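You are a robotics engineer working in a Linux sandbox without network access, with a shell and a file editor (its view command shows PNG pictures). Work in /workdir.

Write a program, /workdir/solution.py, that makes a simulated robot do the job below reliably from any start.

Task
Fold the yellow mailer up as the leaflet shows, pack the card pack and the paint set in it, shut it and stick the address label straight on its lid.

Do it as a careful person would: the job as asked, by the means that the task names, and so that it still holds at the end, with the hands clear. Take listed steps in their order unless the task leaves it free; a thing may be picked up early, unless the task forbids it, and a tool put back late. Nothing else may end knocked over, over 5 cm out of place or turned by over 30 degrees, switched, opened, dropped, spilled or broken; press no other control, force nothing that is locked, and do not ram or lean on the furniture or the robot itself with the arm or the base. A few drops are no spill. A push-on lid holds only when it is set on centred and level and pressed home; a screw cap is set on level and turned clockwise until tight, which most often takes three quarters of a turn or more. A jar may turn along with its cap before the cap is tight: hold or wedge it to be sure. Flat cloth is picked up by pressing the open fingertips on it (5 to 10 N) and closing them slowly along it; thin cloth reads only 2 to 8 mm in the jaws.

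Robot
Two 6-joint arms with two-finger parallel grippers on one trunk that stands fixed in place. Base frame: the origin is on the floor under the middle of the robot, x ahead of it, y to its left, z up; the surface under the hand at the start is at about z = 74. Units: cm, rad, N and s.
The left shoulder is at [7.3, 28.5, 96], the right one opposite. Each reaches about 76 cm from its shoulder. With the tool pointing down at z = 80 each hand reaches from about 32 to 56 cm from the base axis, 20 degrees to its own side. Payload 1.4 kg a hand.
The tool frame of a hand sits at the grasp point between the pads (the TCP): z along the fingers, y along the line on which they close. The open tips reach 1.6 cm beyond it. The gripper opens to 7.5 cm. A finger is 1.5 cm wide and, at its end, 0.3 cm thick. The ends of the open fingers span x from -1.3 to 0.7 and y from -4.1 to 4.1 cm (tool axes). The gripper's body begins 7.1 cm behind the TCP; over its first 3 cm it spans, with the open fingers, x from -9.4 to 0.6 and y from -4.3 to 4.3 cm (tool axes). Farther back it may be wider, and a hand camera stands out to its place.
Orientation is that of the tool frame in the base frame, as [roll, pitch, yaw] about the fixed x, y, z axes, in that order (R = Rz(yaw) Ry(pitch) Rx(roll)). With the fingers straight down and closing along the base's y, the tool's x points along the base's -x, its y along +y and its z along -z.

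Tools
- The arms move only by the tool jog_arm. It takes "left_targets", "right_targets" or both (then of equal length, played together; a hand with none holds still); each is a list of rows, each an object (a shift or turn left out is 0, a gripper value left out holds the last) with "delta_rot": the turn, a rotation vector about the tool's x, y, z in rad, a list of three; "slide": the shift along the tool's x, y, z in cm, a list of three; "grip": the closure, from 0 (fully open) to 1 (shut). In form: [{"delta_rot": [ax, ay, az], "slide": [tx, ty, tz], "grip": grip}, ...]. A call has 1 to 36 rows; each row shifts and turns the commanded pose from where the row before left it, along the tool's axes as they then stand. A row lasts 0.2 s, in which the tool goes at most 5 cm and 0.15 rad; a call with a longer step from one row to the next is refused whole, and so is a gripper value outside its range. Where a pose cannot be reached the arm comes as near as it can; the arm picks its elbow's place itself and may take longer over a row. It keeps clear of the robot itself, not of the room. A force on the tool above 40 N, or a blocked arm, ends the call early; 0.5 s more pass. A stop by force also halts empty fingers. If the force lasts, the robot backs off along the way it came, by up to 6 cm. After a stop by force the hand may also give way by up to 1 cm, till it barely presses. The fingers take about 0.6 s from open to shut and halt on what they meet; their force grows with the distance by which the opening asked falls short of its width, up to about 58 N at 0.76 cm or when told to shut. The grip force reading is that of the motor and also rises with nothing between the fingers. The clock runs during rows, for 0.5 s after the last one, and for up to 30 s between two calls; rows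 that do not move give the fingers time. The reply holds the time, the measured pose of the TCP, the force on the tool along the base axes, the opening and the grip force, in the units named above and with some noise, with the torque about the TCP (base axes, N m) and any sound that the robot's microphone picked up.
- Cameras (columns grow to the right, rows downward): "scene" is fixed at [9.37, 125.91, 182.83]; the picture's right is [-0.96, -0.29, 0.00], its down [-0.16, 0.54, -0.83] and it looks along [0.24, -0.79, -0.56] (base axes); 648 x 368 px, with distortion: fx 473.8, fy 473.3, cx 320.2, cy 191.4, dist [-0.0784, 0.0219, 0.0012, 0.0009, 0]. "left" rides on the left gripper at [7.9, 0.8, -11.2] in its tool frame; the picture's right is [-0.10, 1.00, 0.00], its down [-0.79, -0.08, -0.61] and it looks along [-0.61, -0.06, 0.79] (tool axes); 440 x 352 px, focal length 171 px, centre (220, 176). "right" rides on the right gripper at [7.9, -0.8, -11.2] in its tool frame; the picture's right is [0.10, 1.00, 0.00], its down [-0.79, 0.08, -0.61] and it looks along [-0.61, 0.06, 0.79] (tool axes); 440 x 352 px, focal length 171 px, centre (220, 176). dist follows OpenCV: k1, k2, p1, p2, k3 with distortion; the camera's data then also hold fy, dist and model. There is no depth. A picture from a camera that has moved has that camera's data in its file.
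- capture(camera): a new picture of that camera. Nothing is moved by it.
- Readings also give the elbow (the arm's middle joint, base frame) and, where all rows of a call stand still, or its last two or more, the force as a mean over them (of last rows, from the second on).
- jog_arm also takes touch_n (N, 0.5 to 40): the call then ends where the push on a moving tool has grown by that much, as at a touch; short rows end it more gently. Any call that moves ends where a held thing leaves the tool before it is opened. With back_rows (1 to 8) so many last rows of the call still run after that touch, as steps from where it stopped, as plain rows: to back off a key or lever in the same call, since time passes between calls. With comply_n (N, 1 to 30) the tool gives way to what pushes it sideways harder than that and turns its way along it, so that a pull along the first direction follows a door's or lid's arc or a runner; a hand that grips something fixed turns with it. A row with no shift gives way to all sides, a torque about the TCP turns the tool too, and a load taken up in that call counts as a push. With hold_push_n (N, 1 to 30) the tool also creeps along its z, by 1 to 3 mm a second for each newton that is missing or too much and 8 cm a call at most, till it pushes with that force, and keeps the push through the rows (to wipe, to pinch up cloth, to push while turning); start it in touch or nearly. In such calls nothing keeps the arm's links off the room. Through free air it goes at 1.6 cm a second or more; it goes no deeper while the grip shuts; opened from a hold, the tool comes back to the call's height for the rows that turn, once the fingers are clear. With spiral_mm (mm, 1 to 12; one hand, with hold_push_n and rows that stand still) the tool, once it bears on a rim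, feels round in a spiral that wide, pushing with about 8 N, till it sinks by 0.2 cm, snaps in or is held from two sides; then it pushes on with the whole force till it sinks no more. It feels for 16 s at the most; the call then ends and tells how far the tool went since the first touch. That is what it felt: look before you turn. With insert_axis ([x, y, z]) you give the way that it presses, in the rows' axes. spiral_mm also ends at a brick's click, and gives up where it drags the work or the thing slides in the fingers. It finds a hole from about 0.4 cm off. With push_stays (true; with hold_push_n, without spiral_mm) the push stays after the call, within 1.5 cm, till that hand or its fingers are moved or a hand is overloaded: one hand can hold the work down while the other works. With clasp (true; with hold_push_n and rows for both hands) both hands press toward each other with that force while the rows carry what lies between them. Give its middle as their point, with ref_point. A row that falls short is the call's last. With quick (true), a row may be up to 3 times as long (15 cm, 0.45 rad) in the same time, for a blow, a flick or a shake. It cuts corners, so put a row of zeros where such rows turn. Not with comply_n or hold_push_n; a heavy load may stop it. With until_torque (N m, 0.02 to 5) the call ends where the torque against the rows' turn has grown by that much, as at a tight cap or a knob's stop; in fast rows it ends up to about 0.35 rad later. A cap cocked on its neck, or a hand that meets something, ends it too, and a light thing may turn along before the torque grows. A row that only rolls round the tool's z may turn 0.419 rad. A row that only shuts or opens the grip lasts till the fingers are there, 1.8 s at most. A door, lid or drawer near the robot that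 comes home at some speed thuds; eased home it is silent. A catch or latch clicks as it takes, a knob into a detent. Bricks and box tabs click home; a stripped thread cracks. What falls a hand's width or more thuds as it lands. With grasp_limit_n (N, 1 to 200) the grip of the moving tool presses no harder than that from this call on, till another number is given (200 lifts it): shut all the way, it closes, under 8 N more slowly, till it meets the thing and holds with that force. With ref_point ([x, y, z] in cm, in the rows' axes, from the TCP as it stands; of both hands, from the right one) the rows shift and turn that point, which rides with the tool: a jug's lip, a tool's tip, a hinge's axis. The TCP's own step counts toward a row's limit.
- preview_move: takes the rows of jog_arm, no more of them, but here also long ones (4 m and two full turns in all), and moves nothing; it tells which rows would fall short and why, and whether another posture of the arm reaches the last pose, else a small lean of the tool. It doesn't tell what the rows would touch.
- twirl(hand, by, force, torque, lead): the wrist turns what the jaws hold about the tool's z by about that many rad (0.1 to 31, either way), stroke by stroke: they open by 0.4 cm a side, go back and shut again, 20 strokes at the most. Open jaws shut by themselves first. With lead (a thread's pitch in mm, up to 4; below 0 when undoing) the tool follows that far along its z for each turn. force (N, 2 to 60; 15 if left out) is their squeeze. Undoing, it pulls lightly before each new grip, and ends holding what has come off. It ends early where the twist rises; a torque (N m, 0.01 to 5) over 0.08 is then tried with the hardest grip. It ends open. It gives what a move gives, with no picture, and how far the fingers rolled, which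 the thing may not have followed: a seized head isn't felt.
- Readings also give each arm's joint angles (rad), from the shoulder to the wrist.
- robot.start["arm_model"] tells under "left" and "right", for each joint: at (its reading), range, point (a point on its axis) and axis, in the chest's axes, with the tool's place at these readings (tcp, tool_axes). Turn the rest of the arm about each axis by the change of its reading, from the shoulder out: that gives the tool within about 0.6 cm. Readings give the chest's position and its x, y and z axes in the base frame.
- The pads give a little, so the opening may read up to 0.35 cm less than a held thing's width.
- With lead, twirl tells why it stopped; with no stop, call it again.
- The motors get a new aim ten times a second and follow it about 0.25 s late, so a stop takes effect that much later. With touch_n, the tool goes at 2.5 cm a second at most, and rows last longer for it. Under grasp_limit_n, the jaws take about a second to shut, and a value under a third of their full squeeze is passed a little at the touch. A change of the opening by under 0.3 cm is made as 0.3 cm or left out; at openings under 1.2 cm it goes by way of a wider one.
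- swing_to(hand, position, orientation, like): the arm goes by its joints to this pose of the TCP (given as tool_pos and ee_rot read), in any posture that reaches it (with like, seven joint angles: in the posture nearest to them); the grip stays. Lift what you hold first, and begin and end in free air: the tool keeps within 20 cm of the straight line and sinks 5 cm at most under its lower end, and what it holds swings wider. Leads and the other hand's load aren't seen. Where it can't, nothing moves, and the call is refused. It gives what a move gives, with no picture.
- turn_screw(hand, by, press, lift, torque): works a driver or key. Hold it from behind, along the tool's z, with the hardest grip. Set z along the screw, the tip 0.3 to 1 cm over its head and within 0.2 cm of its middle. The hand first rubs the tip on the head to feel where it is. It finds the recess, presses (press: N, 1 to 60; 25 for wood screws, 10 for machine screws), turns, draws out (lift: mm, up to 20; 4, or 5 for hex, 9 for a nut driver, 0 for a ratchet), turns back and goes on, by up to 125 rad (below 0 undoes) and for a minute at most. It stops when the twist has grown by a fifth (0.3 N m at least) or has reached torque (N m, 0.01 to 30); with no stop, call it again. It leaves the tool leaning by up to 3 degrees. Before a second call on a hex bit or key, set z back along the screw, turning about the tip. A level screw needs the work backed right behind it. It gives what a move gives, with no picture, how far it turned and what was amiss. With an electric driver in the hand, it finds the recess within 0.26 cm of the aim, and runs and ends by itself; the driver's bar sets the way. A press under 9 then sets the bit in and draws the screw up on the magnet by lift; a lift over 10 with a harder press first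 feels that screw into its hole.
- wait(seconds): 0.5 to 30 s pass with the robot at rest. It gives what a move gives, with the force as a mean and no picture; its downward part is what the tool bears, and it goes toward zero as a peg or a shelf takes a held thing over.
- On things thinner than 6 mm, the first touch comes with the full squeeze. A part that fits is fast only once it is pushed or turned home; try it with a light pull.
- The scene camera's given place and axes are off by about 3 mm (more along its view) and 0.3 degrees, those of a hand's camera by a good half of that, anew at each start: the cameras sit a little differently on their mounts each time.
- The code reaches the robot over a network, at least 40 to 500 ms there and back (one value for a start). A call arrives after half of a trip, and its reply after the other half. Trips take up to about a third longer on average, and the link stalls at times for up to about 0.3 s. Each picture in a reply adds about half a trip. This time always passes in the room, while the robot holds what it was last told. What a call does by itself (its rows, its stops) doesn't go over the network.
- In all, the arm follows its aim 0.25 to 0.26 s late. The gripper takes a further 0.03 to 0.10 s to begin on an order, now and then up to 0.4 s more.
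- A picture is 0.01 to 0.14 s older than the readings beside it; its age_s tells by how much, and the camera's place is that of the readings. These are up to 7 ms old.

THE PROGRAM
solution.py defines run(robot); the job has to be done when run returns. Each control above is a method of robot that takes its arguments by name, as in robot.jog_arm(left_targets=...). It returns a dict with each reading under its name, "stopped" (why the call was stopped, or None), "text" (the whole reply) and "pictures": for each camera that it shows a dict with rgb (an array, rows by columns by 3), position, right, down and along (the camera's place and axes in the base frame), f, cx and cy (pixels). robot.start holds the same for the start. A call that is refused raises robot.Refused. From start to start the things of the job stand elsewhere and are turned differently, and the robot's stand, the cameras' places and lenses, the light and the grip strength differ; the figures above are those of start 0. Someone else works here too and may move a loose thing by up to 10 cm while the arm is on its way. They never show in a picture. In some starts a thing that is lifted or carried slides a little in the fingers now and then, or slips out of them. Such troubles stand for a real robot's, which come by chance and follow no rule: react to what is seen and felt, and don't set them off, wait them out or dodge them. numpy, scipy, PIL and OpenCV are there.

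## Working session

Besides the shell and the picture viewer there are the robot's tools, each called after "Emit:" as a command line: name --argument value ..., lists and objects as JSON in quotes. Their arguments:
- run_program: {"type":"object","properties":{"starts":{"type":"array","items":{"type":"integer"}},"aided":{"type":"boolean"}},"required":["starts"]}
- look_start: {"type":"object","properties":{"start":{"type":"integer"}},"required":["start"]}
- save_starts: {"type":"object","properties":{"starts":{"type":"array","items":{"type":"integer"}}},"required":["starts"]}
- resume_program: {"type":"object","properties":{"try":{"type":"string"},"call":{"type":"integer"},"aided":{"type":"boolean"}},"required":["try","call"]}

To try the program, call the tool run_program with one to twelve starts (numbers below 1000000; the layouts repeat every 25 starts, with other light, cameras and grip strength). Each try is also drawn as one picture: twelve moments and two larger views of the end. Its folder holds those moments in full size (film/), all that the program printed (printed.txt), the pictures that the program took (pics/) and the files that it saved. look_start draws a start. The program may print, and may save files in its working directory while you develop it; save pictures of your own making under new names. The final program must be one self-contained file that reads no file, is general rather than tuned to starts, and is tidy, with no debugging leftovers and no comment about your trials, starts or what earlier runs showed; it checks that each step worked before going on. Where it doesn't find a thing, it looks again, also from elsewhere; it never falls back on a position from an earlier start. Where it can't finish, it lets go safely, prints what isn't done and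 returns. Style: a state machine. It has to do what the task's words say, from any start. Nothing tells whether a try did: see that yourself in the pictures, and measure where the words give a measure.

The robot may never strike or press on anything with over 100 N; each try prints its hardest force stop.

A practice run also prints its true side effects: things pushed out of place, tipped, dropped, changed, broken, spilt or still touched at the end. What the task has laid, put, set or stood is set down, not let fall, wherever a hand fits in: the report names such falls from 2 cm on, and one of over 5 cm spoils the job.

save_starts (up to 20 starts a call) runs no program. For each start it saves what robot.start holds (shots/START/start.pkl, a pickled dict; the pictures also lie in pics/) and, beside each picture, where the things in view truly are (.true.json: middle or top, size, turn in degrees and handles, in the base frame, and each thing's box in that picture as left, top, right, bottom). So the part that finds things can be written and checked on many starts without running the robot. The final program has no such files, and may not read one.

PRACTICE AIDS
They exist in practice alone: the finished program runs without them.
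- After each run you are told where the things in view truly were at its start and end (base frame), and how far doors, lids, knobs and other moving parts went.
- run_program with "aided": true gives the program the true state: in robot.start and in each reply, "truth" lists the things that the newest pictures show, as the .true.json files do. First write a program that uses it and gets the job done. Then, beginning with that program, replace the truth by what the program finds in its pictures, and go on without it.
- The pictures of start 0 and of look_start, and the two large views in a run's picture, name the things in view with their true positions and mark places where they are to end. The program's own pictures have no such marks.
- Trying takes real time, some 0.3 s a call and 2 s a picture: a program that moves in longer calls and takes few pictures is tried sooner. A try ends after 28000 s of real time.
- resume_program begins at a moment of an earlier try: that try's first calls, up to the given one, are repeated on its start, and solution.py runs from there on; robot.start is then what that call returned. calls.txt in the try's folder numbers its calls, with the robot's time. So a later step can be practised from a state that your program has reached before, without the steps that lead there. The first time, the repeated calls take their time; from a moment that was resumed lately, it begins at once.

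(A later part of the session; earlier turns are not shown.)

```bash
cd /workdir; cat src/b_arm.py src/e_pack.py src/f_label.py
```

```text
# ---------------------------------------------------------------- moving

class Trouble(Exception):
    """A step could not be done as planned; the job looks again and retries."""


class NoRoom(Trouble):
    """The arms cannot do a step with the mailer where it is."""


# A true tool pose, the jaws' opening, and the force and moment to exert there.
Target = namedtuple('Target', 'pose opening push', defaults=(None, np.zeros(6)))
USUAL_ERRORS = np.r_[np.zeros(18), 0, 0.001, -0.0005, 0.009, 0.013, 0.006]


def pressing(M, opening, force, side=0.0):
    """Target that exerts a force with the fingertips, `side` cm off the middle."""
    lever = M[:3, :3] @ vec(0, side, TIP) / 100
    return Target(M, opening, np.r_[force, np.cross(lever, force)])


class Hand:
    """One arm: its readings, its calibration and what it was last told."""

    def __init__(self, side, reply):
        self.side, self.name = side, 'left' if side > 0 else 'right'
        self.errors = USUAL_ERRORS.copy()
        self.parking = pose(aim(vec(0.15, -0.25 * side, -1), vec(-1, 0.8 * side, 0)), (31, 30 * side, 95))
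        self.busy = None
        self.cargo = np.zeros((0, 4))
        self.update(reply)
        self.rebase()
        self.mount = inv(self.read) @ camera_of(reply['pictures'][self.name])

    def update(self, reply):
        R = Rotation.from_euler('xyz', reply[self.name + '_ee_rot']).as_matrix()
        self.read = pose(R, reply[self.name + '_tool_pos'])
        self.q = inverse(self.side, self.read)[0]
        self.opening = reply[self.name + '_opening']

    def rebase(self):
        """Take the measured pose as the commanded one, as the robot does after a stop."""
        self.commanded, self.commanded_q, self.wanted_q = self.read, self.q, self.q
        self.lead, self.trim, self.checks = np.zeros(6), np.zeros(6), 0
        self.target = Target(self.pose, self.opening)

    def check(self):
        """In free air the readings show what is commanded, which a stop leaves a little uncertain."""
        self.checks += 1
        self.commanded = blend(self.commanded, chain(self.side, self.q + self.lead)[0], max(1 / self.checks, 0.15))
        self.commanded_q = inverse(self.side, self.commanded)[0]

    @property
    def load(self):
        """Joint torques beyond friction."""
        lag = self.commanded_q - self.q
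        return (lag - np.clip(lag, -FRICTION, FRICTION)) * STIFFNESS

    @property
    def pose(self):
        return true_pose(self.side, self.q, self.errors, self.load)

    def tip(self, side=0):
        return apply(self.pose, (0, side * self.opening / 2, TIP))

    def joints_for(self, M):
        """The joint readings at which the tool truly has this pose."""
        read = M
        for _ in range(3):
            q, _ = inverse(self.side, read)
            read = chain(self.side, q)[0] @ inv(true_pose(self.side, q, self.errors)) @ M
        return inverse(self.side, read)[0]

    def room(self, M):
        """How far poses are from the arm's limits, in a measure like centimetres."""
        q, slack = inverse(self.side, M)
        q = q - self.errors[:6]
        return np.minimum(20 * np.minimum(q - LIMITS[:, 0], LIMITS[:, 1] - q).min(-1), 2 * slack) - 1.2

    def balls(self, M=None):
        return arm_balls(self.side, self.target.pose if M is None else M, self.target.opening)

    def command(self, target):
        """Pose to command for a target: ahead of it by the friction and the load."""
        q = self.joints_for(target.pose)
        self.lead = np.clip(self.lead + 3 * (q - self.wanted_q), -FRICTION, FRICTION)
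        self.wanted_q, self.target = q, target
        load = torques(self.side, q, target.push[:3], target.pose[:3, 3], target.push[3:])
        q = q + self.lead + self.trim + load * (1 / STIFFNESS + self.errors[18:24])
        self.commanded_q = np.clip(q, LIMITS[:, 0] + 0.01, LIMITS[:, 1] - 0.01)
        return chain(self.side, self.commanded_q)[0]

    def line(self, targets, speed, spin):
        """Targets at even steps along straight lines."""
        steps, last = [], self.target
        for goal in targets:
            goal = goal if isinstance(goal, Target) else Target(goal)
            if goal.opening is None:
                goal = goal._replace(opening=last.opening)
            shift, angle = distance(last.pose, goal.pose)
            count = int(np.ceil(max(shift / speed, angle / spin, abs(goal.opening - last.opening) / 1.5,
                                    np.abs(goal.push - last.push).max() / (3.5 if goal.push[2] < last.push[2] else 6), 0.5)))
            for t in np.arange(1, count + 1) / count:
                steps.append(Target(blend(last.pose, goal.pose, t), last.opening * (1 - t) + goal.opening * t,
                                    last.push * (1 - t) + goal.push * t))
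            last = goal
        return steps


def block(M, size):
    """An obstacle: a box that stands on the pose M."""
    return inv(M @ pose(None, (0, 0, size[2] / 2))), vec(*size) / 2


def outside(obstacle, points):
    """Distance of points from an obstacle."""
    into, half = obstacle
    beyond = np.abs(apply(into, points)) - half
    return np.linalg.norm(np.maximum(beyond, 0), axis=-1) + np.minimum(beyond.max(-1), 0)


FIXTURES = {'table': block(flat_pose(60, 0, 0, TABLE - 10), (120, 240, 10)),
            'trunk': block(flat_pose(0, 0, 0, 60), (34.5, 87, 26.5)),
            'leaflet': block(flat_pose(78, 0, 0), (22, 200, 30)),
            'unseen': block(flat_pose(45, 0, 0), (60, 240, 9))}


class Arms:
    """Both arms, with a map of what they must keep clear of."""

    def __init__(self, robot):
        self.robot = robot
        self.hands = {side: Hand(side, robot.start) for side in (1, -1)}
        self.obstacles = dict(FIXTURES)
        self.mailer = Mailer(np.eye(4))
        self.clicks = 0
        self.random = np.random.default_rng(0)

    def other(self, hand):
        return self.hands[-hand.side]

    def expect(self, condition, complaint):
        if not condition:
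            raise Trouble(complaint)

    def take(self, reply):
        for hand in self.hands.values():
            hand.update(reply)
        self.clicks += str(reply.get('heard')).count('click')
        return reply

    def wait(self, seconds):
        return self.take(self.robot.wait(seconds=seconds))

    def play(self, paths, **options):
        """Run targets, one a row. Gives what went wrong, if anything; a push may aim beyond the arm's reach."""
        rows, short = {hand: [] for hand in paths}, False
        pressed = any(target.push.any() for hand, path in paths.items() for target in [hand.target, *path])
        for i in range(max(map(len, paths.values()))):
            goals = {hand: hand.command(path[min(i, len(path) - 1)]) for hand, path in paths.items()}
            gaps = np.array([distance(hand.commanded, M) for hand, M in goals.items()])
            count = int(np.ceil(max((gaps / (4.8, 0.145)).max(), 0.5)))
            for hand, M in goals.items():
                begin = hand.commanded
                for t in np.arange(1, count + 1) / count:
                    step = inv(hand.commanded) @ blend(begin, M, t)
                    hand.commanded = hand.commanded @ step
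                    rows[hand].append({'slide': step[:3, 3].tolist(), 'delta_rot': rotvec(step[:3, :3]).tolist(),
                                       'grip': float(np.clip(1 - hand.target.opening / OPEN, 0, 1))})
                hand.commanded = M
        for i in range(0, max(map(len, rows.values())), 36):
            batch = {hand.name + '_targets': mine[i:i + 36] for hand, mine in rows.items()}
            reply = self.take(self.robot.jog_arm(**batch, **options))
            if reply['stopped']:
                self.after_stop(paths)
                return reply['stopped']
            short = short or 'short by' in reply['text']
        return 'a pose was out of reach' if short and not pressed else None

    def after_stop(self, moving):
        """A stop cancels what both arms were told; a hand that only held something down presses anew."""
        resting = {hand: hand.target for hand in self.hands.values() if hand not in moving}
        for hand in self.hands.values():
            hand.rebase()
        for hand, target in resting.items():
            hand.target = hand.target._replace(opening=target.opening)
            if target.push.any():
                self.play({hand: hand.line([target], 2, 0.1)})

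    def move(self, hand, *targets, speed=2.0, spin=0.1, loose=False, **options):
        """Straight lines through targets. A stop is trouble, but card may slide out of `loose` jaws."""
        steps = hand.line(targets, speed, spin)
        for _ in range(4):
            stop = self.play({hand: steps}, **options)
            if not stop:
                return
            if 'left the tool' not in stop or hand.name in stop and not loose:
                break
            nearest = np.argmin([distance(hand.pose, step.pose) @ vec(1, 15) for step in steps])
            steps = hand.line(steps[min(nearest + 1, len(steps) - 1):], speed, spin)
        raise Trouble(stop)

    def jaws(self, hand, opening, **options):
        """Work the fingers and leave the arm as it is told."""
        rows = [{'grip': float(1 - opening / OPEN)}] * 2
        if self.take(self.robot.jog_arm(**{hand.name + '_targets': rows}, **options))['stopped']:
            self.after_stop([hand])
        hand.target = hand.target._replace(opening=opening)

    def settle(self, hand, tolerance=0.12):
        """In free air, take out what is left between the tool and its target."""
        for _ in range(3):
            shift, angle = distance(hand.pose, hand.target.pose)
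            if shift < tolerance and angle < 0.012:
                return
            miss = hand.wanted_q - hand.q
            lead = np.where(np.abs(miss) > 0.0015, np.sign(miss) * FRICTION, hand.lead)
            hand.trim = np.clip(hand.trim + 0.8 * miss * (lead * hand.lead > 0), -0.02, 0.02)
            hand.lead = lead
            self.move(hand, hand.target)

    # -- clearance and routes

    def clearance(self, hand, poses, opening, frames, touching=(), partner=None):
        """For each pose, the least gap of an arm from the room, the mailer's panels and the other arm.

        The fingers may meet whatever `touching` names; the table stands for flat panels, too."""
        centres = np.concatenate([arm_balls(hand.side, poses, opening), apply(poses, hand.cargo[:, :3])], 1)
        radii = np.r_[RADII, hand.cargo[:, 3]]
        gaps = panel_gaps(frames, centres) - radii
        met = np.array([name in touching for name in NAMES]) | ('table' in touching) & (frames[..., 2, 2] > 0.995)
        gaps[..., :FINGERS] += 99 * met[..., None]
        gaps = [gaps.min((1, 2))]
        for name, obstacle in self.obstacles.items():
            gaps.append((outside(obstacle, centres) - radii)[:, FINGERS * (name in touching):].min(1))
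        if partner is not None:
            apart = cdist(centres.reshape(-1, 3), partner.reshape(-1, 3)) - np.resize(RADII, partner.size // 3)
            gaps.append((apart.min(1).reshape(len(poses), -1) - radii).min(1) - 1)
        return np.min(gaps, axis=0)

    def route(self, hand, goal, opening):
        """A path of poses to the goal that is straight in the joints between a few waypoints."""
        begin, side = hand.target.pose, hand.side
        gaps = partial(self.clearance, hand, opening=max(opening, hand.target.opening),
                       frames=self.mailer.frames, partner=self.other(hand).balls())
        ends = np.array([begin, goal])
        tight = gaps(ends)

        def leg(a, b):
            count = int(np.ceil(max(np.abs((b - a) * (50, 50, 40, 32, 28, 22)).sum() / 4.5, 1)))
            poses = chain(side, np.linspace(a, b, count + 1)[1:])[0]
            need = (tight - 0.3 + 0.15 * cdist(poses[:, :3, 3], ends[:, :3, 3])).min(1)
            return list(poses) if np.all(gaps(poses) >= np.minimum(need, 2.0)) else None

        draw, rest, joints = self.random.uniform, vec(0.1, 0.1, 1.4, 1.2, 1.57, 0), inverse(side, ends)[0]
        low, high = np.minimum(LIMITS[:, 0] + 0.12, joints.min(0)), np.maximum(LIMITS[:, 1] - 0.12, joints.max(0))
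        for attempt in range(500):
            lifts = np.maximum(draw(-0.3, 1, 3), 0) * min(attempt / (1 + len(hand.cargo)), 15)
            stops = [inverse(side, shifted(M, lift * Z))[0] for M, lift in zip(ends, lifts)]
            middle = stops[0] + (stops[1] - stops[0]) * draw(0.2, 0.8)
            if attempt % 3 == 1:
                stops.insert(1, inverse(side, shifted(chain(side, middle)[0], (draw(-16, 2), draw(-6, 6), lifts[2])))[0])
            elif attempt % 3 == 2 and attempt > 12 * (1 + len(hand.cargo)):
                stops.insert(1, middle + (rest - middle) * draw(0, 1.2, 6))
            stops = [joints[0], *np.clip(stops, low, high), joints[1]]
            path = []
            for a, b in zip(stops, stops[1:]):
                poses = leg(a, b)
                if poses is None:
                    break
                path += poses
            else:
                return path
        raise Trouble('no free way for the %s hand' % hand.name)

    def travel(self, hand, goal, opening=None):
        """Go through free air to a pose."""
        opening = hand.target.opening if opening is None else opening
        path, kept = self.route(hand, goal, opening), [hand.target.pose]
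        for M, after in zip(path, path[1:]):
            shift, angle = distance(kept[-1], after)
            if shift > 4.3 or angle > 0.125:
                kept.append(M)
        hand.trim = np.zeros(6)
        self.move(hand, *kept[1:3], *(Target(M, opening) for M in kept[3:] + [goal]), speed=4.5, spin=0.135)
        if not len(hand.cargo):
            hand.check()

    def park(self, hand):
        if distance(hand.target.pose, hand.parking)[0] > 1:
            self.travel(hand, hand.parking, 0)

    def leeway(self, hand, poses, opening, mailer):
        """How far poses are from the arm's limits and from all that is not between or under the fingers."""
        touching = [*NAMES, *self.obstacles.keys() - {'trunk'}]
        return np.minimum(hand.room(poses), self.clearance(hand, poses, opening, mailer.frames, touching, self.other(hand).balls()))

    def withdraw(self, hand, M):
        """Draw the fingers back along themselves, and upward where the arm cannot go that far."""
        backs, merits = (7, 5, 3.2, 1.5), (0.3, 0.2, 0.1, -0.9)
        ways = np.array([(back_off(M, min(by, 3)), shifted(back_off(M, by), (7 - by) * Z)) for by in backs])
        rooms = self.leeway(hand, ways.reshape(-1, 4, 4), hand.target.opening, self.mailer).reshape(-1, 2).min(1)
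        self.move(hand, *ways[np.argmax(np.minimum(rooms, 0) + merits)], loose=True)


# ---------------------------------------------------------------- packing and shutting

BERTHS = {'card pack': 3.0, 'paint set': -3.5}


class Packer(Folder):
    """Lays the goods in the box and shuts its lid."""

    def berth(self, name):
        return self.mailer.place @ pose(turn(Z, 90), (BERTHS[name], 0.9, CARD))

    def plan_pack(self, name):
        """A grip across an item. The hand has to slant to fit in front of the upright lid.

        Near the robot it picks with less slant and the item pivots as it lands; far off it leans outward."""
        ways, width = [], SIZES[name][1]

        def across(slant, lean):
            R = turn(X, lean) @ aim(vec(sind(slant), 0, -cosd(slant)), -X)
            return tip_at(R, (-0.2, 0, 0.25 + 0.7 * sind(slant) + 2.2 * abs(sind(lean))))

        for slant, lean, end in product((34, 29, 39, 20, 10, 2), (0, 6, -6, 12, -12), (0, 180)):
            grip, hold = pose(turn(Z, end)) @ across(slant, lean), across(max(slant, 29), lean)
            here, there = self.things[name] @ grip, self.berth(name) @ hold
            keys = [(shifted(back_off(here, 4), 2 * Z), OPEN), (here, OPEN), (shifted(there, 9 * Z), width), (there, width)]
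            ways += [Way(hand, [key + (self.mailer,) for key in keys], (grip, hold), abs(slant - 34) / 20 + abs(lean) / 9)
                     for hand in self.hands.values()]
        return self.choose(ways, ['table', 'board', *GOODS], 'take the ' + name)

    def approach(self, name, way):
        """Bring a hand to a thing and find that thing again from there."""
        self.arrive(way)
        M, certain = self.notice(name, self.things[name])
        self.expect(certain and distance(M, self.things[name])[0] < 2, 'the %s is not where it was' % name)
        self.note(name, M)

    def take_up(self, name, hand, grip, balls):
        """Note that a hand carries a thing; `balls` cover it in its own frame."""
        self.carried[hand] = name, grip, self.things.pop(name) @ grip
        self.obstacles.pop(name, None)
        hand.cargo = np.c_[apply(inv(grip), balls), np.full(len(balls), 2)]

    def hand_over(self, hand, M=None):
        """Note that a hand carries nothing any more, and what it had lies below it."""
        name, grip, _ = self.carried.pop(hand)
        hand.cargo, M = np.zeros((0, 4)), hand.pose @ inv(grip) if M is None else M
        self.things[name] = flat_pose(*M[:2, 3], yaw_of(M), self.levels(name, M[:3, 3])[0])

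    def pick(self, name, way):
        hand, (grip, _), width = way.hand, way.settings, SIZES[name][1]
        self.approach(name, way)
        M = self.things[name] @ grip
        self.move(hand, shifted(M, 2.5 * Z))
        self.settle(hand)
        self.move(hand, M, speed=0.8)
        self.jaws(hand, 0, grasp_limit_n=30)
        self.clench(hand)
        self.expect(abs(hand.opening - width) < 0.6, 'the %s is not between the fingers' % name)
        self.take_up(name, hand, grip, list(product((-3, 0, 3), (-width / 4, width / 4), [0.9])))
        self.move(hand, shifted(M, 3.5 * Z))

    def set_down(self, hand, M, hold):
        self.move(hand, shifted(M, 2.5 * Z), speed=1.2)
        self.settle(hand, 0.2)
        self.move(hand, shifted(M, -0.2 * Z), pressing(M, 0, -4 * Z), speed=0.7)
        width = hand.opening
        self.hand_over(hand, M @ inv(hold))
        self.jaws(hand, width + 0.9)
        self.move(hand, Target(M, width + 0.9), back_off(M, 2.5), shifted(back_off(M, 7), 4 * Z))

    def stow(self, name, hand, hold):
        """Set the item in the jaws down in its berth; `hold` is the tool's pose in the item's frame."""
        ahead = self.mailer.place[:3, 1]
        self.travel(hand, shifted(self.berth(name) @ hold, 9 * Z - 4 * ahead))
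        self.look()
        M = self.berth(name) @ hold
        above = shifted(M, 8 * Z - 0.8 * ahead)
        (self.move if distance(above, hand.pose)[0] < 5 else self.travel)(hand, above)
        self.set_down(hand, M, hold)

    def plan_tuck(self):
        return self.plan_pinch('tuck', list(self.hands.values()), (0, 2.5, -2.5),
                               [[{'lid': -6, 'tuck': angle}] for angle in (94, 86, 78)], slants=(0, 15, -15))

    def crease_tuck(self, way):
        """Lead the tuck flap forward, then open the jaws and take it on with the upper fingertip."""
        hand = way.hand
        self.pinch('tuck', way)
        self.lead(hand, way.settings[-1], press=5)
        M, flap, begin = hand.target.pose, self.mailer.flap('tuck'), self.mailer.angles['tuck']
        spot, upper = apply(inv(flap) @ M, TIP * Z) - CARD / 2 * Z, -np.sign(M[:3, 1] @ flap[:3, 2])
        hand.busy = None

        def at(angle, share, force):
            state = self.mailer.but({'tuck': angle})
            touch = apply(state.flap('tuck'), spot)
            R = turn(self.mailer.place[:3, 0], -25 * share) @ M[:3, :3]
            opening = 1 + 2.6 * share
            push = force * unit(apply(state.flap('lid'), (spot[0], 0, 0)) - touch)
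            return pressing(tip_at(R, touch, upper * opening / 2), opening, push, upper * opening / 2)

        self.move(hand, *(at(begin + (125 - begin) * t, t, 7) for t in np.linspace(0, 1, 9)), loose=True)
        self.move(hand, at(95, 1, 4), at(65, 1, 0), at(50, 1, 0), back_off(at(50, 1, 0).pose, 5), loose=True)
        self.mailer = self.mailer.but({'lid': 0, 'tuck': 62})

    def corner(self, facing, lid, tuck, pitch, slack):
        """Jaws round the lid's edge: one fingertip on the tuck flap, the other `slack` cm off the lid."""
        mailer = self.mailer.but({'lid': lid, 'tuck': tuck})
        R = mailer.place[:3, :3] @ turn(X, pitch) @ aim(-Z, facing * X)
        touch, crease = apply(mailer.flap('tuck'), (0, 3.8, -CARD / 2)), mailer.flap('tuck')[:3, 3]
        across, normal = -facing * R[:, 1], -mailer.flap('lid')[:3, 2]
        opening = max(across @ (crease - touch), normal @ (crease - touch) / (normal @ across)) + CARD / 2 + slack
        return tip_at(R, touch, facing * opening / 2), opening, mailer

    def shut_path(self, stance, step):
        (facing, pitch), lid, tuck = stance, self.mailer.angles['lid'], self.mailer.angles['tuck']
        stages = np.array([(lid, tuck - 15, pitch, 2.2), (lid + 2, max(tuck, 90), pitch, 1.8),
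                           (max(lid + 2, 10), 122, pitch - 6, 1.2), (max(lid + 2, 26), 150, pitch - 10, 0.2),
                           (50, 150, 32, 0), (72, 146, 50, 0)])
        keys = [self.corner(facing, *(a * (1 - t) + b * t)) for a, b in zip(stages, stages[1:]) for t in np.arange(0, 1, step)]
        return [(back_off(keys[0][0], 3), keys[0][1], self.mailer)] + keys + [self.corner(facing, *stages[-1])]

    def plan_shut(self):
        ways = [Way(hand, self.shut_path(stance, 1), stance, stance[1] / 20)
                for hand in self.hands.values() for stance in product((1, -1), (15, 22, 29, 36))]
        return self.choose(ways, ['lid', 'tuck', 'front'], 'shut the lid')

    def shut(self, way):
        """Bring the lid down with the tuck flap held in, let the flap spring out in the box and press the lid home."""
        hand, facing = way.hand, way.settings[0]
        self.arrive(way)
        keys = self.shut_path(way.settings, 0.25)
        self.follow(hand, keys)
        M, opening, state = keys[-1]
        spot = apply(inv(state.flap('lid')) @ M, (0, -facing * opening / 2, TIP))

        def on_lid(lid, force):
            R = self.mailer.place[:3, :3] @ aim(-Z, facing * X)
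            touch = apply(self.mailer.flap('lid', lid), spot)
            return pressing(tip_at(R, touch, -facing * 3), 6, -force * Z, -facing * 3)

        self.move(hand, on_lid(72, 3), speed=0.5, spin=0.06, loose=True)
        for lid, force in ((80, 5), (90, 8), (90, 15)):
            self.move(hand, on_lid(lid, force), speed=0.7)
        self.wait(1)
        self.move(hand, on_lid(90, 0), shifted(on_lid(90, 0).pose, 8 * Z))
        self.mailer = self.mailer.but({'lid': 90, 'tuck': 90})


# ---------------------------------------------------------------- the label

STRIP = SIZES['label'][1] / 3


def sloping(deg):
    return vec(0, cosd(deg), -sind(deg))


class Labeller(Packer):
    """Peels the label off its feeder and sticks it on the lid."""

    label_way = None

    def label_spot(self):
        return self.mailer.place @ pose(None, (0, 0, LID_TOP))

    def on_label(self, stance, laid):
        """Tool pose in the frame of a label that is held by its near end and `laid` (0 to 1) from its far end on."""
        pitch, slant, facing = stance
        hang = pitch + 7
        bend = 1.5 * STRIP * Y - STRIP * (sloping(hang * (1 - laid) ** 2) + sloping(hang * (1 - laid ** 2)))
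        R = aim(sloping(pitch), facing * X) @ turn(Y, slant)
        return tip_at(R, bend - (1.8 * cosd(pitch) + 0.5 * abs(sind(slant))) * sloping(pitch) + 0.3 * R[:, 0])

    def plan_peel(self):
        """A pinch on the label's free end, as flat as the arm can make it both at the feeder and at the box."""
        ways = []
        for hand, stance in product(self.hands.values(), product((38, 46, 54, 62), (0, 20, -20, 35, -35), (1, -1))):
            here, spot = self.things['label'] @ self.on_label(stance, 1), self.label_spot()
            keys = [(back_off(here, 5), 6.5), (here, 6.5), (shifted(here, 9 * Z), 0),
                    (shifted(spot @ self.on_label(stance, 0), 3 * Z), 0), (spot @ self.on_label(stance, 1), 2.5),
                    (spot @ shifted(self.on_label(stance, 1), (0, -4, 0.3)), 2.5)]
            ways.append(Way(hand, [key + (self.mailer,) for key in keys], stance, stance[0] / 40 + abs(stance[1]) / 40))
        return self.choose(ways, ['feeder', 'lid', 'tuck', 'front'], 'take the label')

    def peel(self, way):
        hand, stance = way.hand, way.settings
        self.approach('label', way)
        label = self.things['label']
        M = label @ self.on_label(stance, 1)
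        self.move(hand, back_off(M, 2))
        self.settle(hand)
        self.move(hand, M, speed=0.7)
        self.jaws(hand, 0, grasp_limit_n=30)
        self.clench(hand)
        self.move(hand, *(label @ self.on_label(stance, t) for t in (0.8, 0.6, 0.3, 0)), speed=0.6)
        self.move(hand, shifted(hand.target.pose, 4 * Z))
        self.take_up('label', hand, self.on_label(stance, 0), [(-2, 3.4, 1), (2, 3.4, 1)])
        self.label_way = way

    def lay(self):
        """Touch the label's far end on the lid and roll the rest down.

        The lower finger sticks to the glue, so the other hand pins the label while that finger is drawn out."""
        hand, stance = self.label_way.hand, self.label_way.settings
        helper = self.other(hand)
        self.park(helper)
        self.travel(hand, shifted(self.label_spot() @ self.on_label(stance, 0), 3 * Z))
        self.look()
        path = [self.label_spot() @ self.on_label(stance, t) for t in np.linspace(0, 1, 5)]
        self.move(hand, shifted(path[0], Z))
        self.settle(hand)
        self.move(hand, *path, speed=0.4)
        self.hand_over(hand, self.label_spot())
        with suppress(Trouble):
            (above, *_), (M, *_) = self.plan_pin(helper).keys
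            self.travel(helper, above, 0)
            self.move(helper, shifted(M, 0.7 * Z), M, speed=1.5)
            self.hold(helper, M, 16)
        M, back = shifted(path[-1], 0.3 * Z), -4 * self.mailer.place[:3, 1]
        self.move(hand, Target(M, 2.2), speed=0.5, loose=True)
        self.move(hand, shifted(M, back), shifted(M, back + 4 * Z), speed=0.6, loose=True)
        self.lift_off(helper)

    def plan_pin(self, hand):
        """Shut fingers on the label's far half, clear of the hand at its near end."""
        ways = []
        for x, y, inward, ahead, roll in product((0, 2), (3, 1), (0.2, 0.5, 0.8), (-0.3, 0, 0.3), range(-90, 91, 30)):
            R = aim(vec(inward * hand.side, ahead, -1), turn(Z, roll) @ -Y)
            M = self.label_spot() @ tip_at(R, (-x * hand.side, y, 0.1))
            keys = [(shifted(M, 5 * Z), 0, self.mailer), (M, 0, self.mailer)]
            ways.append(Way(hand, keys, R, np.hypot(ahead, inward - 0.3) + 0.1 * (x - y + 3)))
        return self.choose(ways, ['lid', 'tuck', 'front', 'back'], 'pin the label', self.other(hand).balls())

    def plan_rub(self):
        ways = []
        for hand, ahead, inward, facing in product(self.hands.values(), (0, 0.2), (0, 0.2, 0.4), (1, -1)):
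            R = aim(vec(0, ahead, -1), -Y) if facing > 0 else aim(vec(inward * hand.side, ahead, -1), hand.side * X)
            keys = [(self.label_spot() @ tip_at(R, (0, y, z)), 4.4, self.mailer) for y, z in ((3, 4), (3, 0), (-3, 0))]
            ways.append(Way(hand, keys, R, ahead + inward + (facing < 0)))
        return self.choose(ways, ['lid', 'tuck', 'front', 'back'], 'press the label on')

    def rub(self, way):
        """Press the label on all over with the fingertips."""
        hand = way.hand
        self.arrive(way)
        for opening, y in product((0.8, 4.4), (3.4, 1.1, -1.1, -3.4)):
            M = self.label_spot() @ tip_at(way.settings, (0, y, 0))
            self.move(hand, Target(shifted(M, 1.2 * Z), opening), M, *[pressing(M, opening, -10 * Z)] * 3, M,
                      shifted(M, 1.2 * Z), speed=1.2)
        self.move(hand, shifted(M, 7 * Z))
```

```bash
cd /workdir; cat src/c_watch.py; cat dev/hj.py; cat dev/part
```

```text
# ---------------------------------------------------------------- keeping the map

Shot = namedtuple('Shot', 'hand q picture')
GOODS = ('card pack', 'paint set')
BOARD, FEEDER, LID_TOP = vec(13, 21, 1.1), vec(12, 14.4, 7.5), 6.3
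WORK_AREA = (GRID[..., 0] > 18) & (GRID[..., 0] < 68)


class Looker(Arms):
    """Calibrates the arms and keeps track of the mailer, the goods and the label."""

    def __init__(self, robot):
        super().__init__(robot)
        self.things = {}          # poses of the goods and the label while they lie about
        self.aboard = {}          # their poses in the mailer's frame once they are in it or on it
        self.carried = {}         # for a hand: what it carries, the tool's pose in that thing's frame, and where from
        self.bent = set()         # flaps that have been worked on
        self.locked = set()       # flaps that the tabs hold
        self.astray = set()       # things that are no longer where the map has them
        self.seen, self.doubts = self.mailer, np.zeros(len(NAMES))
        self.views, self.table_edge = [], 0

    def shoot(self, hand):
        picture = self.robot.capture(camera=hand.name)['pictures'][hand.name]
        return Shot(hand, inverse(hand.side, camera_of(picture) @ inv(hand.mount))[0], picture)

    @staticmethod
    def view(shot):
        hand = shot.hand
        load, doubt = (hand.load, (0.012, 0.35)) if hand.target.push.any() else (0, (0.004, 0.1))
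        return View(shot.picture, camera_pose(hand.side, shot.q, hand.errors, hand.mount, load), doubt)

    def scene_view(self):
        picture = self.robot.capture(camera='scene')['pictures']['scene']
        return View(picture, camera_of(picture), (0.01, 1.0))

    def viewpoints(self, hand, points, height, xs, ys):
        """Free tool poses over a stretch of the table, and the share of some points that the camera sees from each."""
        draw = self.random.uniform
        poses = np.array([tip_at(aim(vec(draw(-0.1, 1), draw(-0.9, 0.4) * hand.side, -1), turn(Z, draw(-100, 100)) @ -X),
                                 (draw(*xs), draw(*sorted(ys)), TABLE + height + draw(0, 4))) for _ in range(500)])
        poses = poses[hand.room(poses) > 2]
        self.expect(len(poses), 'nowhere to look from')
        partner = self.other(hand).balls()
        poses = poses[self.clearance(hand, poses, 0, self.mailer.frames, partner=partner) > 3.5]
        self.expect(len(poses), 'nowhere to look from')
        right, down, ahead = np.moveaxis(apply(np.linalg.inv(poses @ hand.mount), points), -1, 0)
        shown = (np.abs(right) < 1.15 * ahead) & (np.abs(down) < 0.9 * ahead) & ((down < 0) | (np.abs(right) > 0.7 * ahead))
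        for row, eye in zip(shown, (poses @ hand.mount)[:, :3, 3]):
            rays = np.linspace(points, eye, 10)[1:].reshape(-1, 3)
            row &= in_sight(self.mailer, eye, points) & np.all((cdist(rays, partner) > RADII + 0.5).all(1).reshape(9, -1), 0)
        return poses, shown.mean(1)

    # -- calibrating on the flat mailer

    def tour(self, hand, count, height, shots):
        """Add pictures of the mailer from postures unlike those of the pictures so far."""
        corners = apply(self.mailer.frames, CORNERS[:, :4]).reshape(-1, 3)
        poses, shares = self.viewpoints(hand, corners, height, (30, 52), (-6 * hand.side, 20 * hand.side))
        poses, weights = poses[shares >= min(0.5, np.median(shares))], vec(1.5, 1.5, 1.5, 1, 1, 0.7)
        for _ in range(count):
            used = [shot.q * weights for shot in shots if shot.hand is hand]
            self.travel(hand, poses[cdist(inverse(hand.side, poses)[0] * weights, used).min(1).argmax()], 0)
            shots.append(self.shoot(hand))
        self.park(hand)

    def fit_arms(self, shots, passes):
        """Calibrate both arms. Gives the share of the pictures that agree with the result."""
        for rough in passes:
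            sightings = [sighting(shot.hand.side, shot.q, shot.hand.mount, self.view(shot), self.mailer, rough) for shot in shots]
            sightings = [s for s in sightings if s]
            self.expect(len(sightings) > 0.6 * len(shots), 'the mailer does not lie where it did')
            place, errors, misfits = fit_errors(sightings, self.mailer.place, {side: hand.errors for side, hand in self.hands.items()})
            self.mailer = self.seen = Mailer(place)
            for side, hand in self.hands.items():
                hand.errors = errors[side]
                hand.target = hand.target._replace(pose=true_pose(side, hand.wanted_q, hand.errors))
        self.views = [self.view(shot) for shot in shots]
        return np.sum(misfits < 3) / len(shots)

    # -- the mailer

    def spreads(self):
        """How far each flap may be from where it is expected; one that is locked or was never bent stays so."""
        def spread(name, doubt):
            if name in self.locked:
                return 1
            if kind(name) in ('base', 'rim'):
                return 0.1
            if ('back' if name == 'lid' else name) not in self.bent:
                return 1
            return max(8 if abs(self.mailer.angles[name] - self.seen.angles[name]) > 3 else 5, min(doubt, 20))

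        return np.array([spread(*pair) for pair in zip(NAMES, self.doubts)])

    def glance(self, hand):
        """A view from a hand that takes no notice of the goods or the label."""
        view = self.view(self.shoot(hand))
        poses = [*self.things.items(), *((name, self.mailer.place @ M) for name, M in self.aboard.items()),
                 *((name, hand.pose @ inv(grip)) for hand, (name, grip, _) in self.carried.items())]
        shapes = [apply(M, solid(SIZES[name] + vec(0.8, 0.8, 0.3))) for name, M in poses
                  if name != 'label' or M[2, 3] < TABLE + LID_TOP + 0.5]
        view.ignore(np.reshape(shapes, (-1, 8, 3)))
        return view

    def interpret(self, guess, former, spreads):
        """Update the mailer from the last pictures, seeking round about if it does not fit them."""
        mailer, doubts = track(self.views, guess, former, spreads)
        fit = agreement(self.views, mailer)
        if fit < 0.15:
            spots = guess.place[:2, 3] + list(product((-7, 0, 7), repeat=2))
            moved = search(self.views, guess, spots, yaw_of(guess.place) + vec(-30, -15, 0, 15, 30))
            again = track(self.views, moved, former, spreads)
            if agreement(self.views, again[0]) > max(fit + 0.1, 0.1):
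                (mailer, doubts), fit = again, 0.1
        self.expect(fit > -0.22, 'the mailer does not look as it should')
        self.mailer, self.seen, self.doubts = mailer, mailer, doubts

    def look(self, thorough=False):
        """Update the map from both hands' cameras; if `thorough`, look again while a flap's angle is in doubt."""
        beliefs = self.mailer, self.seen, self.spreads()
        self.views = [self.glance(hand) for hand in self.hands.values()]
        self.interpret(*beliefs)
        for name, M in self.things.items():
            share = presence(self.views, name, self.mailer, M)
            if share is not None and share < 0.12:
                self.astray.add(name)
        for _ in range(2 * thorough):
            if self.doubts.max() < 9:
                return
            name = NAMES[self.doubts.argmax()]
            index = NAMES.index(name)
            points = np.vstack([apply(self.mailer.but({name: state.angles[name]}).frames[index], MARK[OWNER == index][::5])
                                for state in (self.mailer, *beliefs[:2])])
            self.views.append(self.peek(points, [hand for hand in self.hands.values() if not hand.busy], 9))
            self.interpret(*beliefs)

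    def peek(self, points, hands, height):
        """Go with one of some hands to where its camera sees most of some points."""
        (x, y, _), options = points.mean(0), []
        for hand in hands:
            with suppress(Trouble):
                poses, shares = self.viewpoints(hand, points, height, (min(x, 48) - 9, x + 12), (y - 16, y + 16))
                far = np.linalg.norm((poses @ hand.mount)[:, :3, 3] - points.mean(0), axis=1)
                merits = shares - np.abs(far - 20) / 60 - 0.3 * poses[:, 2, 2] - np.linalg.norm(poses[:, :3, 3] - hand.pose[:3, 3], axis=1) / 200
                options.append((merits.max(), hand, poses[merits.argmax()]))
        self.expect(options, 'nowhere to look from')
        _, hand, M = max(options, key=lambda option: option[0])
        self.travel(hand, M, 0)
        return self.glance(hand)

    # -- the goods and the label

    def levels(self, name, point):
        """Heights of what a thing might lie on at a point, the likeliest first."""
        if np.all(np.abs(apply(inv(self.mailer.place), point)[:2]) < (9.3, 5.9)):
            return [TABLE + (LID_TOP if name == 'label' else CARD)]
        return [TABLE + FEEDER[2]] if name == 'label' else [TABLE + BOARD[2], TABLE]

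    def notice(self, name, expected=None):
        """A thing's pose in the last pictures, and whether that is certain. Half a view confirms an expected pose."""
        z = self.levels(name, vec(0, 0, 0) if expected is None else expected[:3, 3])[0]
        share, M = spot(self.views, name, self.mailer, z, WORK_AREA)
        if share < 0.25:
            return None, False
        levels = self.levels(name, M[:3, 3])
        near = np.linalg.norm(GRID[..., :2] - M[:2, 3], axis=-1) < 8
        found = [(share, M) if level == z else spot(self.views, name, self.mailer, level, near) for level in levels]
        share, M = found[np.argmax([share - 0.06 * rank for rank, (share, _) in enumerate(found)])]
        if M is None:
            return None, False
        if abs(wrap(yaw_of(M) - (-90 if expected is None else yaw_of(expected)))) > 90:
            M = M @ pose(turn(Z, 180))
        return M, share > 0.62 or share > 0.4 and expected is not None and np.all(np.less(distance(M, expected), (1.5, 0.15)))

    def seek(self, name, expected=None):
        """Find a thing and put it on the map, looking from other viewpoints if need be."""
        for attempt in range(7):
            M, certain = self.notice(name, expected)
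            if certain:
                return self.note(name, M)
            guess = expected if attempt in (0, 3) else M if attempt % 3 else None
            if guess is None:
                guess = M if M is not None and attempt == 0 else flat_pose(*self.random.uniform((28, -45), (52, 45)), 0)
            hand = self.hands[1 if guess[1, 3] > 0 else -1]
            self.park(self.other(hand))
            points = apply(guess, solid(vec(14, 14, 0))[::2])
            self.views = self.views[-1:] + [self.peek(np.r_[points, apply(guess, solid(SIZES[name])[1::2])], [hand], 13)]
        raise Trouble('the %s is not to be seen' % name)

    def confirm(self, name):
        """See that a thing lies where the map has it, and find it if it does not."""
        share = presence(self.views, name, self.mailer, self.things[name])
        if share is None or share < 0.55:
            self.seek(name, self.things[name])

    def note(self, name, M):
        """Put a thing on the map, with the feeder or the board that it lies on."""
        self.things[name] = M
        self.astray.discard(name)
        if name != 'label':
            self.obstacles[name] = block(M, SIZES[name])
        elif M[2, 3] > TABLE + FEEDER[2] - 0.1:
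            self.obstacles['feeder'] = block(M @ pose(None, (0, 2.6, -FEEDER[2])), FEEDER)
        if all(item in self.things for item in GOODS):
            first, second = (self.things[item][:3, 3] for item in GOODS)
            x, y, z = second - first
            if abs(np.hypot(x, y) - 10) < 1.5 and abs(z) < 0.5 or 'board' not in self.obstacles:
                self.obstacles['board'] = block(flat_pose(*(first + second)[:2] / 2, np.degrees(np.arctan2(-x, y))), BOARD)

    def survey(self):
        """Map the table's free stretch, the feeder, the goods and the board that they lie on."""
        views = self.views
        for name in SIZES:
            self.views = views
            self.seek(name, self.things.get(name))
        self.table_edge, far = free_table(views)
        self.obstacles['leaflet'] = block(flat_pose(far + 11, 0, 0), (22, 200, 30))
        self.obstacles.pop('unseen', None)

import time
TRUE_NAME={'card pack':'card pack','paint set':'paint set','label':'address label'}
def true_thing(T,n): t=T[TRUE_NAME[n]]; return flat_pose(*t['centre'][:2],t['yaw'],t['centre'][2]-SIZES[n][2]/2)
def pl(M): return '%.1f %.1f %.0f'%(M[0,3],M[1,3],yaw_of(M))
def dpl(A,B): D=inv(A)@B; return '%.2f %.2f %.1f°'%(D[0,3],D[1,3],yaw_of(D))
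CAP=1400; ORACLE=False; RESUME={}; STOP_AT=None
_look=Looker.interpret; _track=track; _fit=Looker.fit_arms; _notice=Looker.notice; _survey=Looker.survey
def _tr(views,mailer,former,spreads):
    cams=[v.camera for v in views]; r=_track(views,mailer,former,spreads); TRACKS.append((cams,mailer.place,dict(mailer.angles),spreads,(agreement(views,r[0]),r[1],dict(former.angles)))); return r
TRACKS=[]
def _lk(self,*beliefs):
    sp=self.robot; TRACKS.clear(); n0=sp.n-len(self.views)-(len(self.views)-2); t0=time.process_time()
    try: _look(self,*beliefs)
    except Trouble:
        if not ORACLE: raise
    finally:
        if TRACKS:
            fresh=[n for n,k in sp.stamp.items() if k>n0]; sp.fresh={n:sp.truth[n] for n in fresh}
            T=sp.mailer(); T=T.but({'place':self.G@T.place}); m=self.mailer; cams,P0,A0,spreads,r=TRACKS[0]; known=[TN[n[14:]] for n in fresh if n[14:] in TN]
            pickle.dump(dict(pics=[v.picture for v in self.views],cams=cams,dark=[v.dark>0 for v in self.views],clear=[v.clear>0 for v in self.views],prior=(P0,A0),spreads=spreads,true=(T.place,T.angles),known=known,tilt=sp.truth['yellow mailer']['tilt'],got=(m.place,m.angles),former=r[2],things=self.things,doubts=[v.doubt for v in self.views]),open('look_%04d.pkl'%sp.n,'wb'))
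            bad=' '.join('%s %.0f>%.0f(%.0f)'%(short(n),A0[n],m.angles[n],T.angles[n]) for n in known if abs(m.angles[n]-T.angles[n])>6 and n not in self.locked)+''.join(' ?%s%.0f'%(short(n),d) for n,d in zip(NAMES,self.doubts) if d>=9)
            print(' LOOK #%d %.0fs cpu%.1f fit %s off %s | %s | ERR %s'%(sp.n,sp.time,time.process_time()-t0,' '.join('%.2f'%t[-1][0] for t in TRACKS),dpl(T.place,m.place),show_angles({n:T.angles[n] for n in NAMES if n in known and n not in self.locked}),bad),'TILT %d'%sp.truth['yellow mailer']['tilt'] if sp.truth['yellow mailer']['tilt']>1 else '')
    if ORACLE: self.mailer=self.seen=Mailer(T.place,{**A0,**{n:T.angles[n] for n in known}}); self.doubts*=0
def _ft(self,shots,passes):
    sp=self.robot; t0=time.process_time()
    pickle.dump(dict(shots=[(s.hand.side,s.q,s.hand.mount,s.picture) for s in shots],errors={s:h.errors for s,h in self.hands.items()},place=self.mailer.place,true=sp.mailer().place,truth=sp.truth),open('cal_%04d.pkl'%sp.n,'wb'))
    r=_fit(self,shots,passes); T=sp.mailer().place; self.G=self.mailer.place@inv(T)
    print(' FIT #%d %.0fs cpu%.0f share %.2f true %s gauge %s'%(sp.n,sp.time,time.process_time()-t0,r,pl(T),dpl(T,self.mailer.place))); return r
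def _nt(self,name,expected=None):
    M,ok=_notice(self,name,expected); sp=self.robot
    if TRUE_NAME[name] in sp.truth:
        T=self.G@true_thing(sp.truth,name)
        pickle.dump(dict(pics=[v.picture for v in self.views[-3:]],cams=[v.camera for v in self.views[-3:]],name=name,true=T,mailer=(self.mailer.place,self.mailer.angles),expected=expected),open('thing_%04d_%s.pkl'%(sp.n,name[0]),'wb'))
        print(' NOTICE #%d'%sp.n,name,ok,'true',pl(T),'z%.1f'%T[2,3],'off',None if M is None else dpl(T,M)+' dz%.1f'%(M[2,3]-T[2,3]),'in box frame',dpl(self.G@sp.mailer().place,T))
    return M,ok
def _sv(self): _survey(self); print(' SURVEY edge',self.table_edge,'far',inv(self.obstacles['leaflet'][0])[0,3]-11)
if not OFFLINE: Looker.interpret=_lk; Looker.fit_arms=_ft; Looker.notice=_nt; Looker.survey=_sv; track=_tr
class Stop(Exception): pass
def _wrap(name,st):
    (action,*args),nxt,back=st
    def act(job,*a):
        if name==STOP_AT or not OFFLINE and job.robot.time>CAP: raise Stop
        if name not in getattr(job,'passed',()) or name.startswith('make'): checkpoint(job,name)
        action(job,*a); flush_efforts(); job.passed=getattr(job,'passed',set())|{name}
    return (act,*args),nxt,back
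STATES={n:_wrap(n,s) for n,s in STATES.items()}
_effort=Rehearsal.effort; EFFORTS=[]
def _ef(self,phase):
    IMAGINING.append(1); P=self.mailer.place
    try: e=_effort(self,phase)
    finally: IMAGINING.pop()
    EFFORTS.append('%.0f %.0f %.0f: %s'%(P[0,3],P[1,3],yaw_of(P),'%.1f'%e if e<999 else 'x%d'%(len(phase)-e//1000))); return e
Rehearsal.effort=_ef
_pm=Job.place_mailer; _slide=Folder.slide_path
def flush_efforts():
    if EFFORTS and not QUIET: print(' EFFORTS',' | '.join(EFFORTS))
    EFFORTS.clear()
def _sp(self,goal):
    flush_efforts(); r=_slide(self,goal)
    if not QUIET: print(' SLIDE',pl(self.mailer.place),'>',pl(goal),len(r))
    return r
Folder.slide_path=_sp
def prepare(job): pass
def run(robot):
    if START in RESUME and robot.start.get('time',1)>0: job,state=restore(robot,*RESUME[START])
    else: job,state=Job(Spy(robot)),next(iter(STATES)); job.G=np.eye(4)
    prepare(job)
    try: undone=work(job,state)
    except Stop: undone='stopped'
    except Exception:
        import traceback; undone='CRASH'; print(traceback.format_exc())
    print('END',undone,'t=%.0f'%job.robot.time); builtins.print('END',undone)

_choose=Folder.choose
QUIET=False; IMAGINING=[]
_imagine=Folder.imagine
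def _im(self,*a):
    IMAGINING.append(1)
    try: return _imagine(self,*a)
    finally: IMAGINING.pop()
Folder.imagine=_im
def eases(self,w,touching,partner):
    P=np.array([k[0] for k in w.keys]); o=self.other(w.hand); p=o.balls(None if o.busy else o.parking) if partner is None else partner
    return np.minimum(w.hand.room(P),self.clearance(w.hand,P,np.array([k[1] for k in w.keys]),np.array([k[2].frames for k in w.keys]),touching,p)),p
def _ch(self,ways,touching,what,partner=None):
    if QUIET or IMAGINING: return _choose(self,ways,touching,what,partner)
    try: w=_choose(self,ways,touching,what,partner)
    except Trouble:
        w=max(ways,key=lambda w:eases(self,w,touching,partner)[0].min()); e,p=eases(self,w,touching,partner); j=int(np.argmin(e)); print('  best',e.round(1),w.hand.name,desc(w.settings),why(self,w.hand,*w.keys[j],touching,p)); raise
    e,p=eases(self,w,touching,partner); j=int(np.argmin(e))
    print(' >',what,w.hand.name,desc(w.settings),'cost %.1f'%w.cost,'k%d'%j,why(self,w.hand,*w.keys[j],touching,p)); return w
def why(self,hand,M,o,m,touching,partner):
    q,mg=inverse(hand.side,M); q=q-hand.errors[:6]; r=np.minimum(q-LIMITS[:,0],LIMITS[:,1]-q); out=[(20*(r.min()-.06),'j%d'%(r.argmin()+1)),(2*mg-1.2,'reach')]
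    C=arm_balls(hand.side,M,o); F=FINGERS
    for n,ob in self.obstacles.items():
        g=outside(ob,C)-RADII
        if n in touching: g[:F]=99
        out.append((g.min(),'%s/%s'%(n,ball(g.argmin()))))
    g=panel_gaps(m.frames,C)-RADII; g[np.array([n in touching for n in NAMES])|('table' in touching)&(m.frames[:,2,2]>.995),:F]=99; a,b=np.unravel_index(g.argmin(),g.shape); out.append((g.min(),'%s/%s'%(short(NAMES[a]),ball(b))))
    if partner is not None: out.append(((cdist(C,partner.reshape(-1,3))-RADII[:,None]-np.resize(RADII,partner.size//3)).min()-1,'other'))
    return ' '.join('%s:%.1f'%(n,v) for v,n in sorted(out)[:2])
def ball(i):
    F=2*len(FINGER)
    return 'finger%d'%(i%len(FINGER)) if i<F else 'body' if i<F+10 else 'cam' if i<F+14 else 'link%d'%(i-F-14)
def desc(s):
    if isinstance(s,np.ndarray) and s.shape==(4,4) and abs(s[2,2])>.5: return 'xy %.1f %.1f yaw %.0f tilt %.0f'%(s[0,3],s[1,3],yaw_of(s),np.degrees(np.arccos(abs(s[2,2]))))
    if isinstance(s,np.ndarray) and s.shape==(4,4): return 'at %.1f %.1f slant %.0f f%d'%(s[0,3],s[1,3],np.degrees(np.arctan2(-s[0,2],-s[1,2])),np.sign(np.cross(Z,s[:3,2])@s[:3,0]))
    if isinstance(s,np.ndarray) and s.shape==(3,3): return 'yaw %.0f tilt %.0f'%(yaw_of(s),np.degrees(np.arccos(abs(s[2,2]))))
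    if isinstance(s,np.ndarray) and s.shape==(3,): return '%.1f/%.1f'%tuple(s[:2])
    if isinstance(s,float): return '%.3g'%s
    if isinstance(s,dict): return ' '.join('%s=%.0f'%(short(n),v) for n,v in s.items() if n!='place')
    if isinstance(s,(tuple,list)): return '('+', '.join(desc(x) for x in s)+')'
    return str(s)
Folder.choose=_ch
_route=Arms.route
def _rt(self,hand,goal,opening):
    try: return _route(self,hand,goal,opening)
    except Trouble:
        o=max(opening,hand.target.opening); p=self.other(hand).balls(); qs=[inverse(hand.side,M)[0] for M in (hand.target.pose,goal)]
        print('  NOWAY',hand.name,qs[0],qs[1],hand.target.pose[:3,3],goal[:3,3],'cargo',len(hand.cargo),'|',' | '.join(why(self,hand,chain(hand.side,qs[0]*(1-t)+qs[1]*t)[0],o,self.mailer,[],p) for t in (0,.1,.3,.5,.7,.9,1)),show_angles(self.mailer.angles)); globals()['DBG']=deepcopy({**vars(self),'robot':None,'views':[]}),hand.side,goal,opening; raise
Arms.route=_rt
#!/bin/bash
# part run "from" [nth] : log from the nth match to the next state, short
awk -v N=${3:-1} -v P="$2" '$0~P{n++; if(n==N){print;next}} n==N{print; if(/^Could|^== CK|^END/)exit}' /workdir/runs/$1/out.txt | sed -E 's/ F \[([-0-9]+) +([-0-9]+) +([-0-9]+) *\]/ F\1,\2,\3/; s/ lag[0-9./]+//; s/ [0-9]+s / /; s/ [0-9.]+° F/ F/; s/ t0//; s/\|box/b/; s/ cpu[0-9.]+//; s/ m\[[^]]*\]//' | cut -c1-${W:-150}
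```

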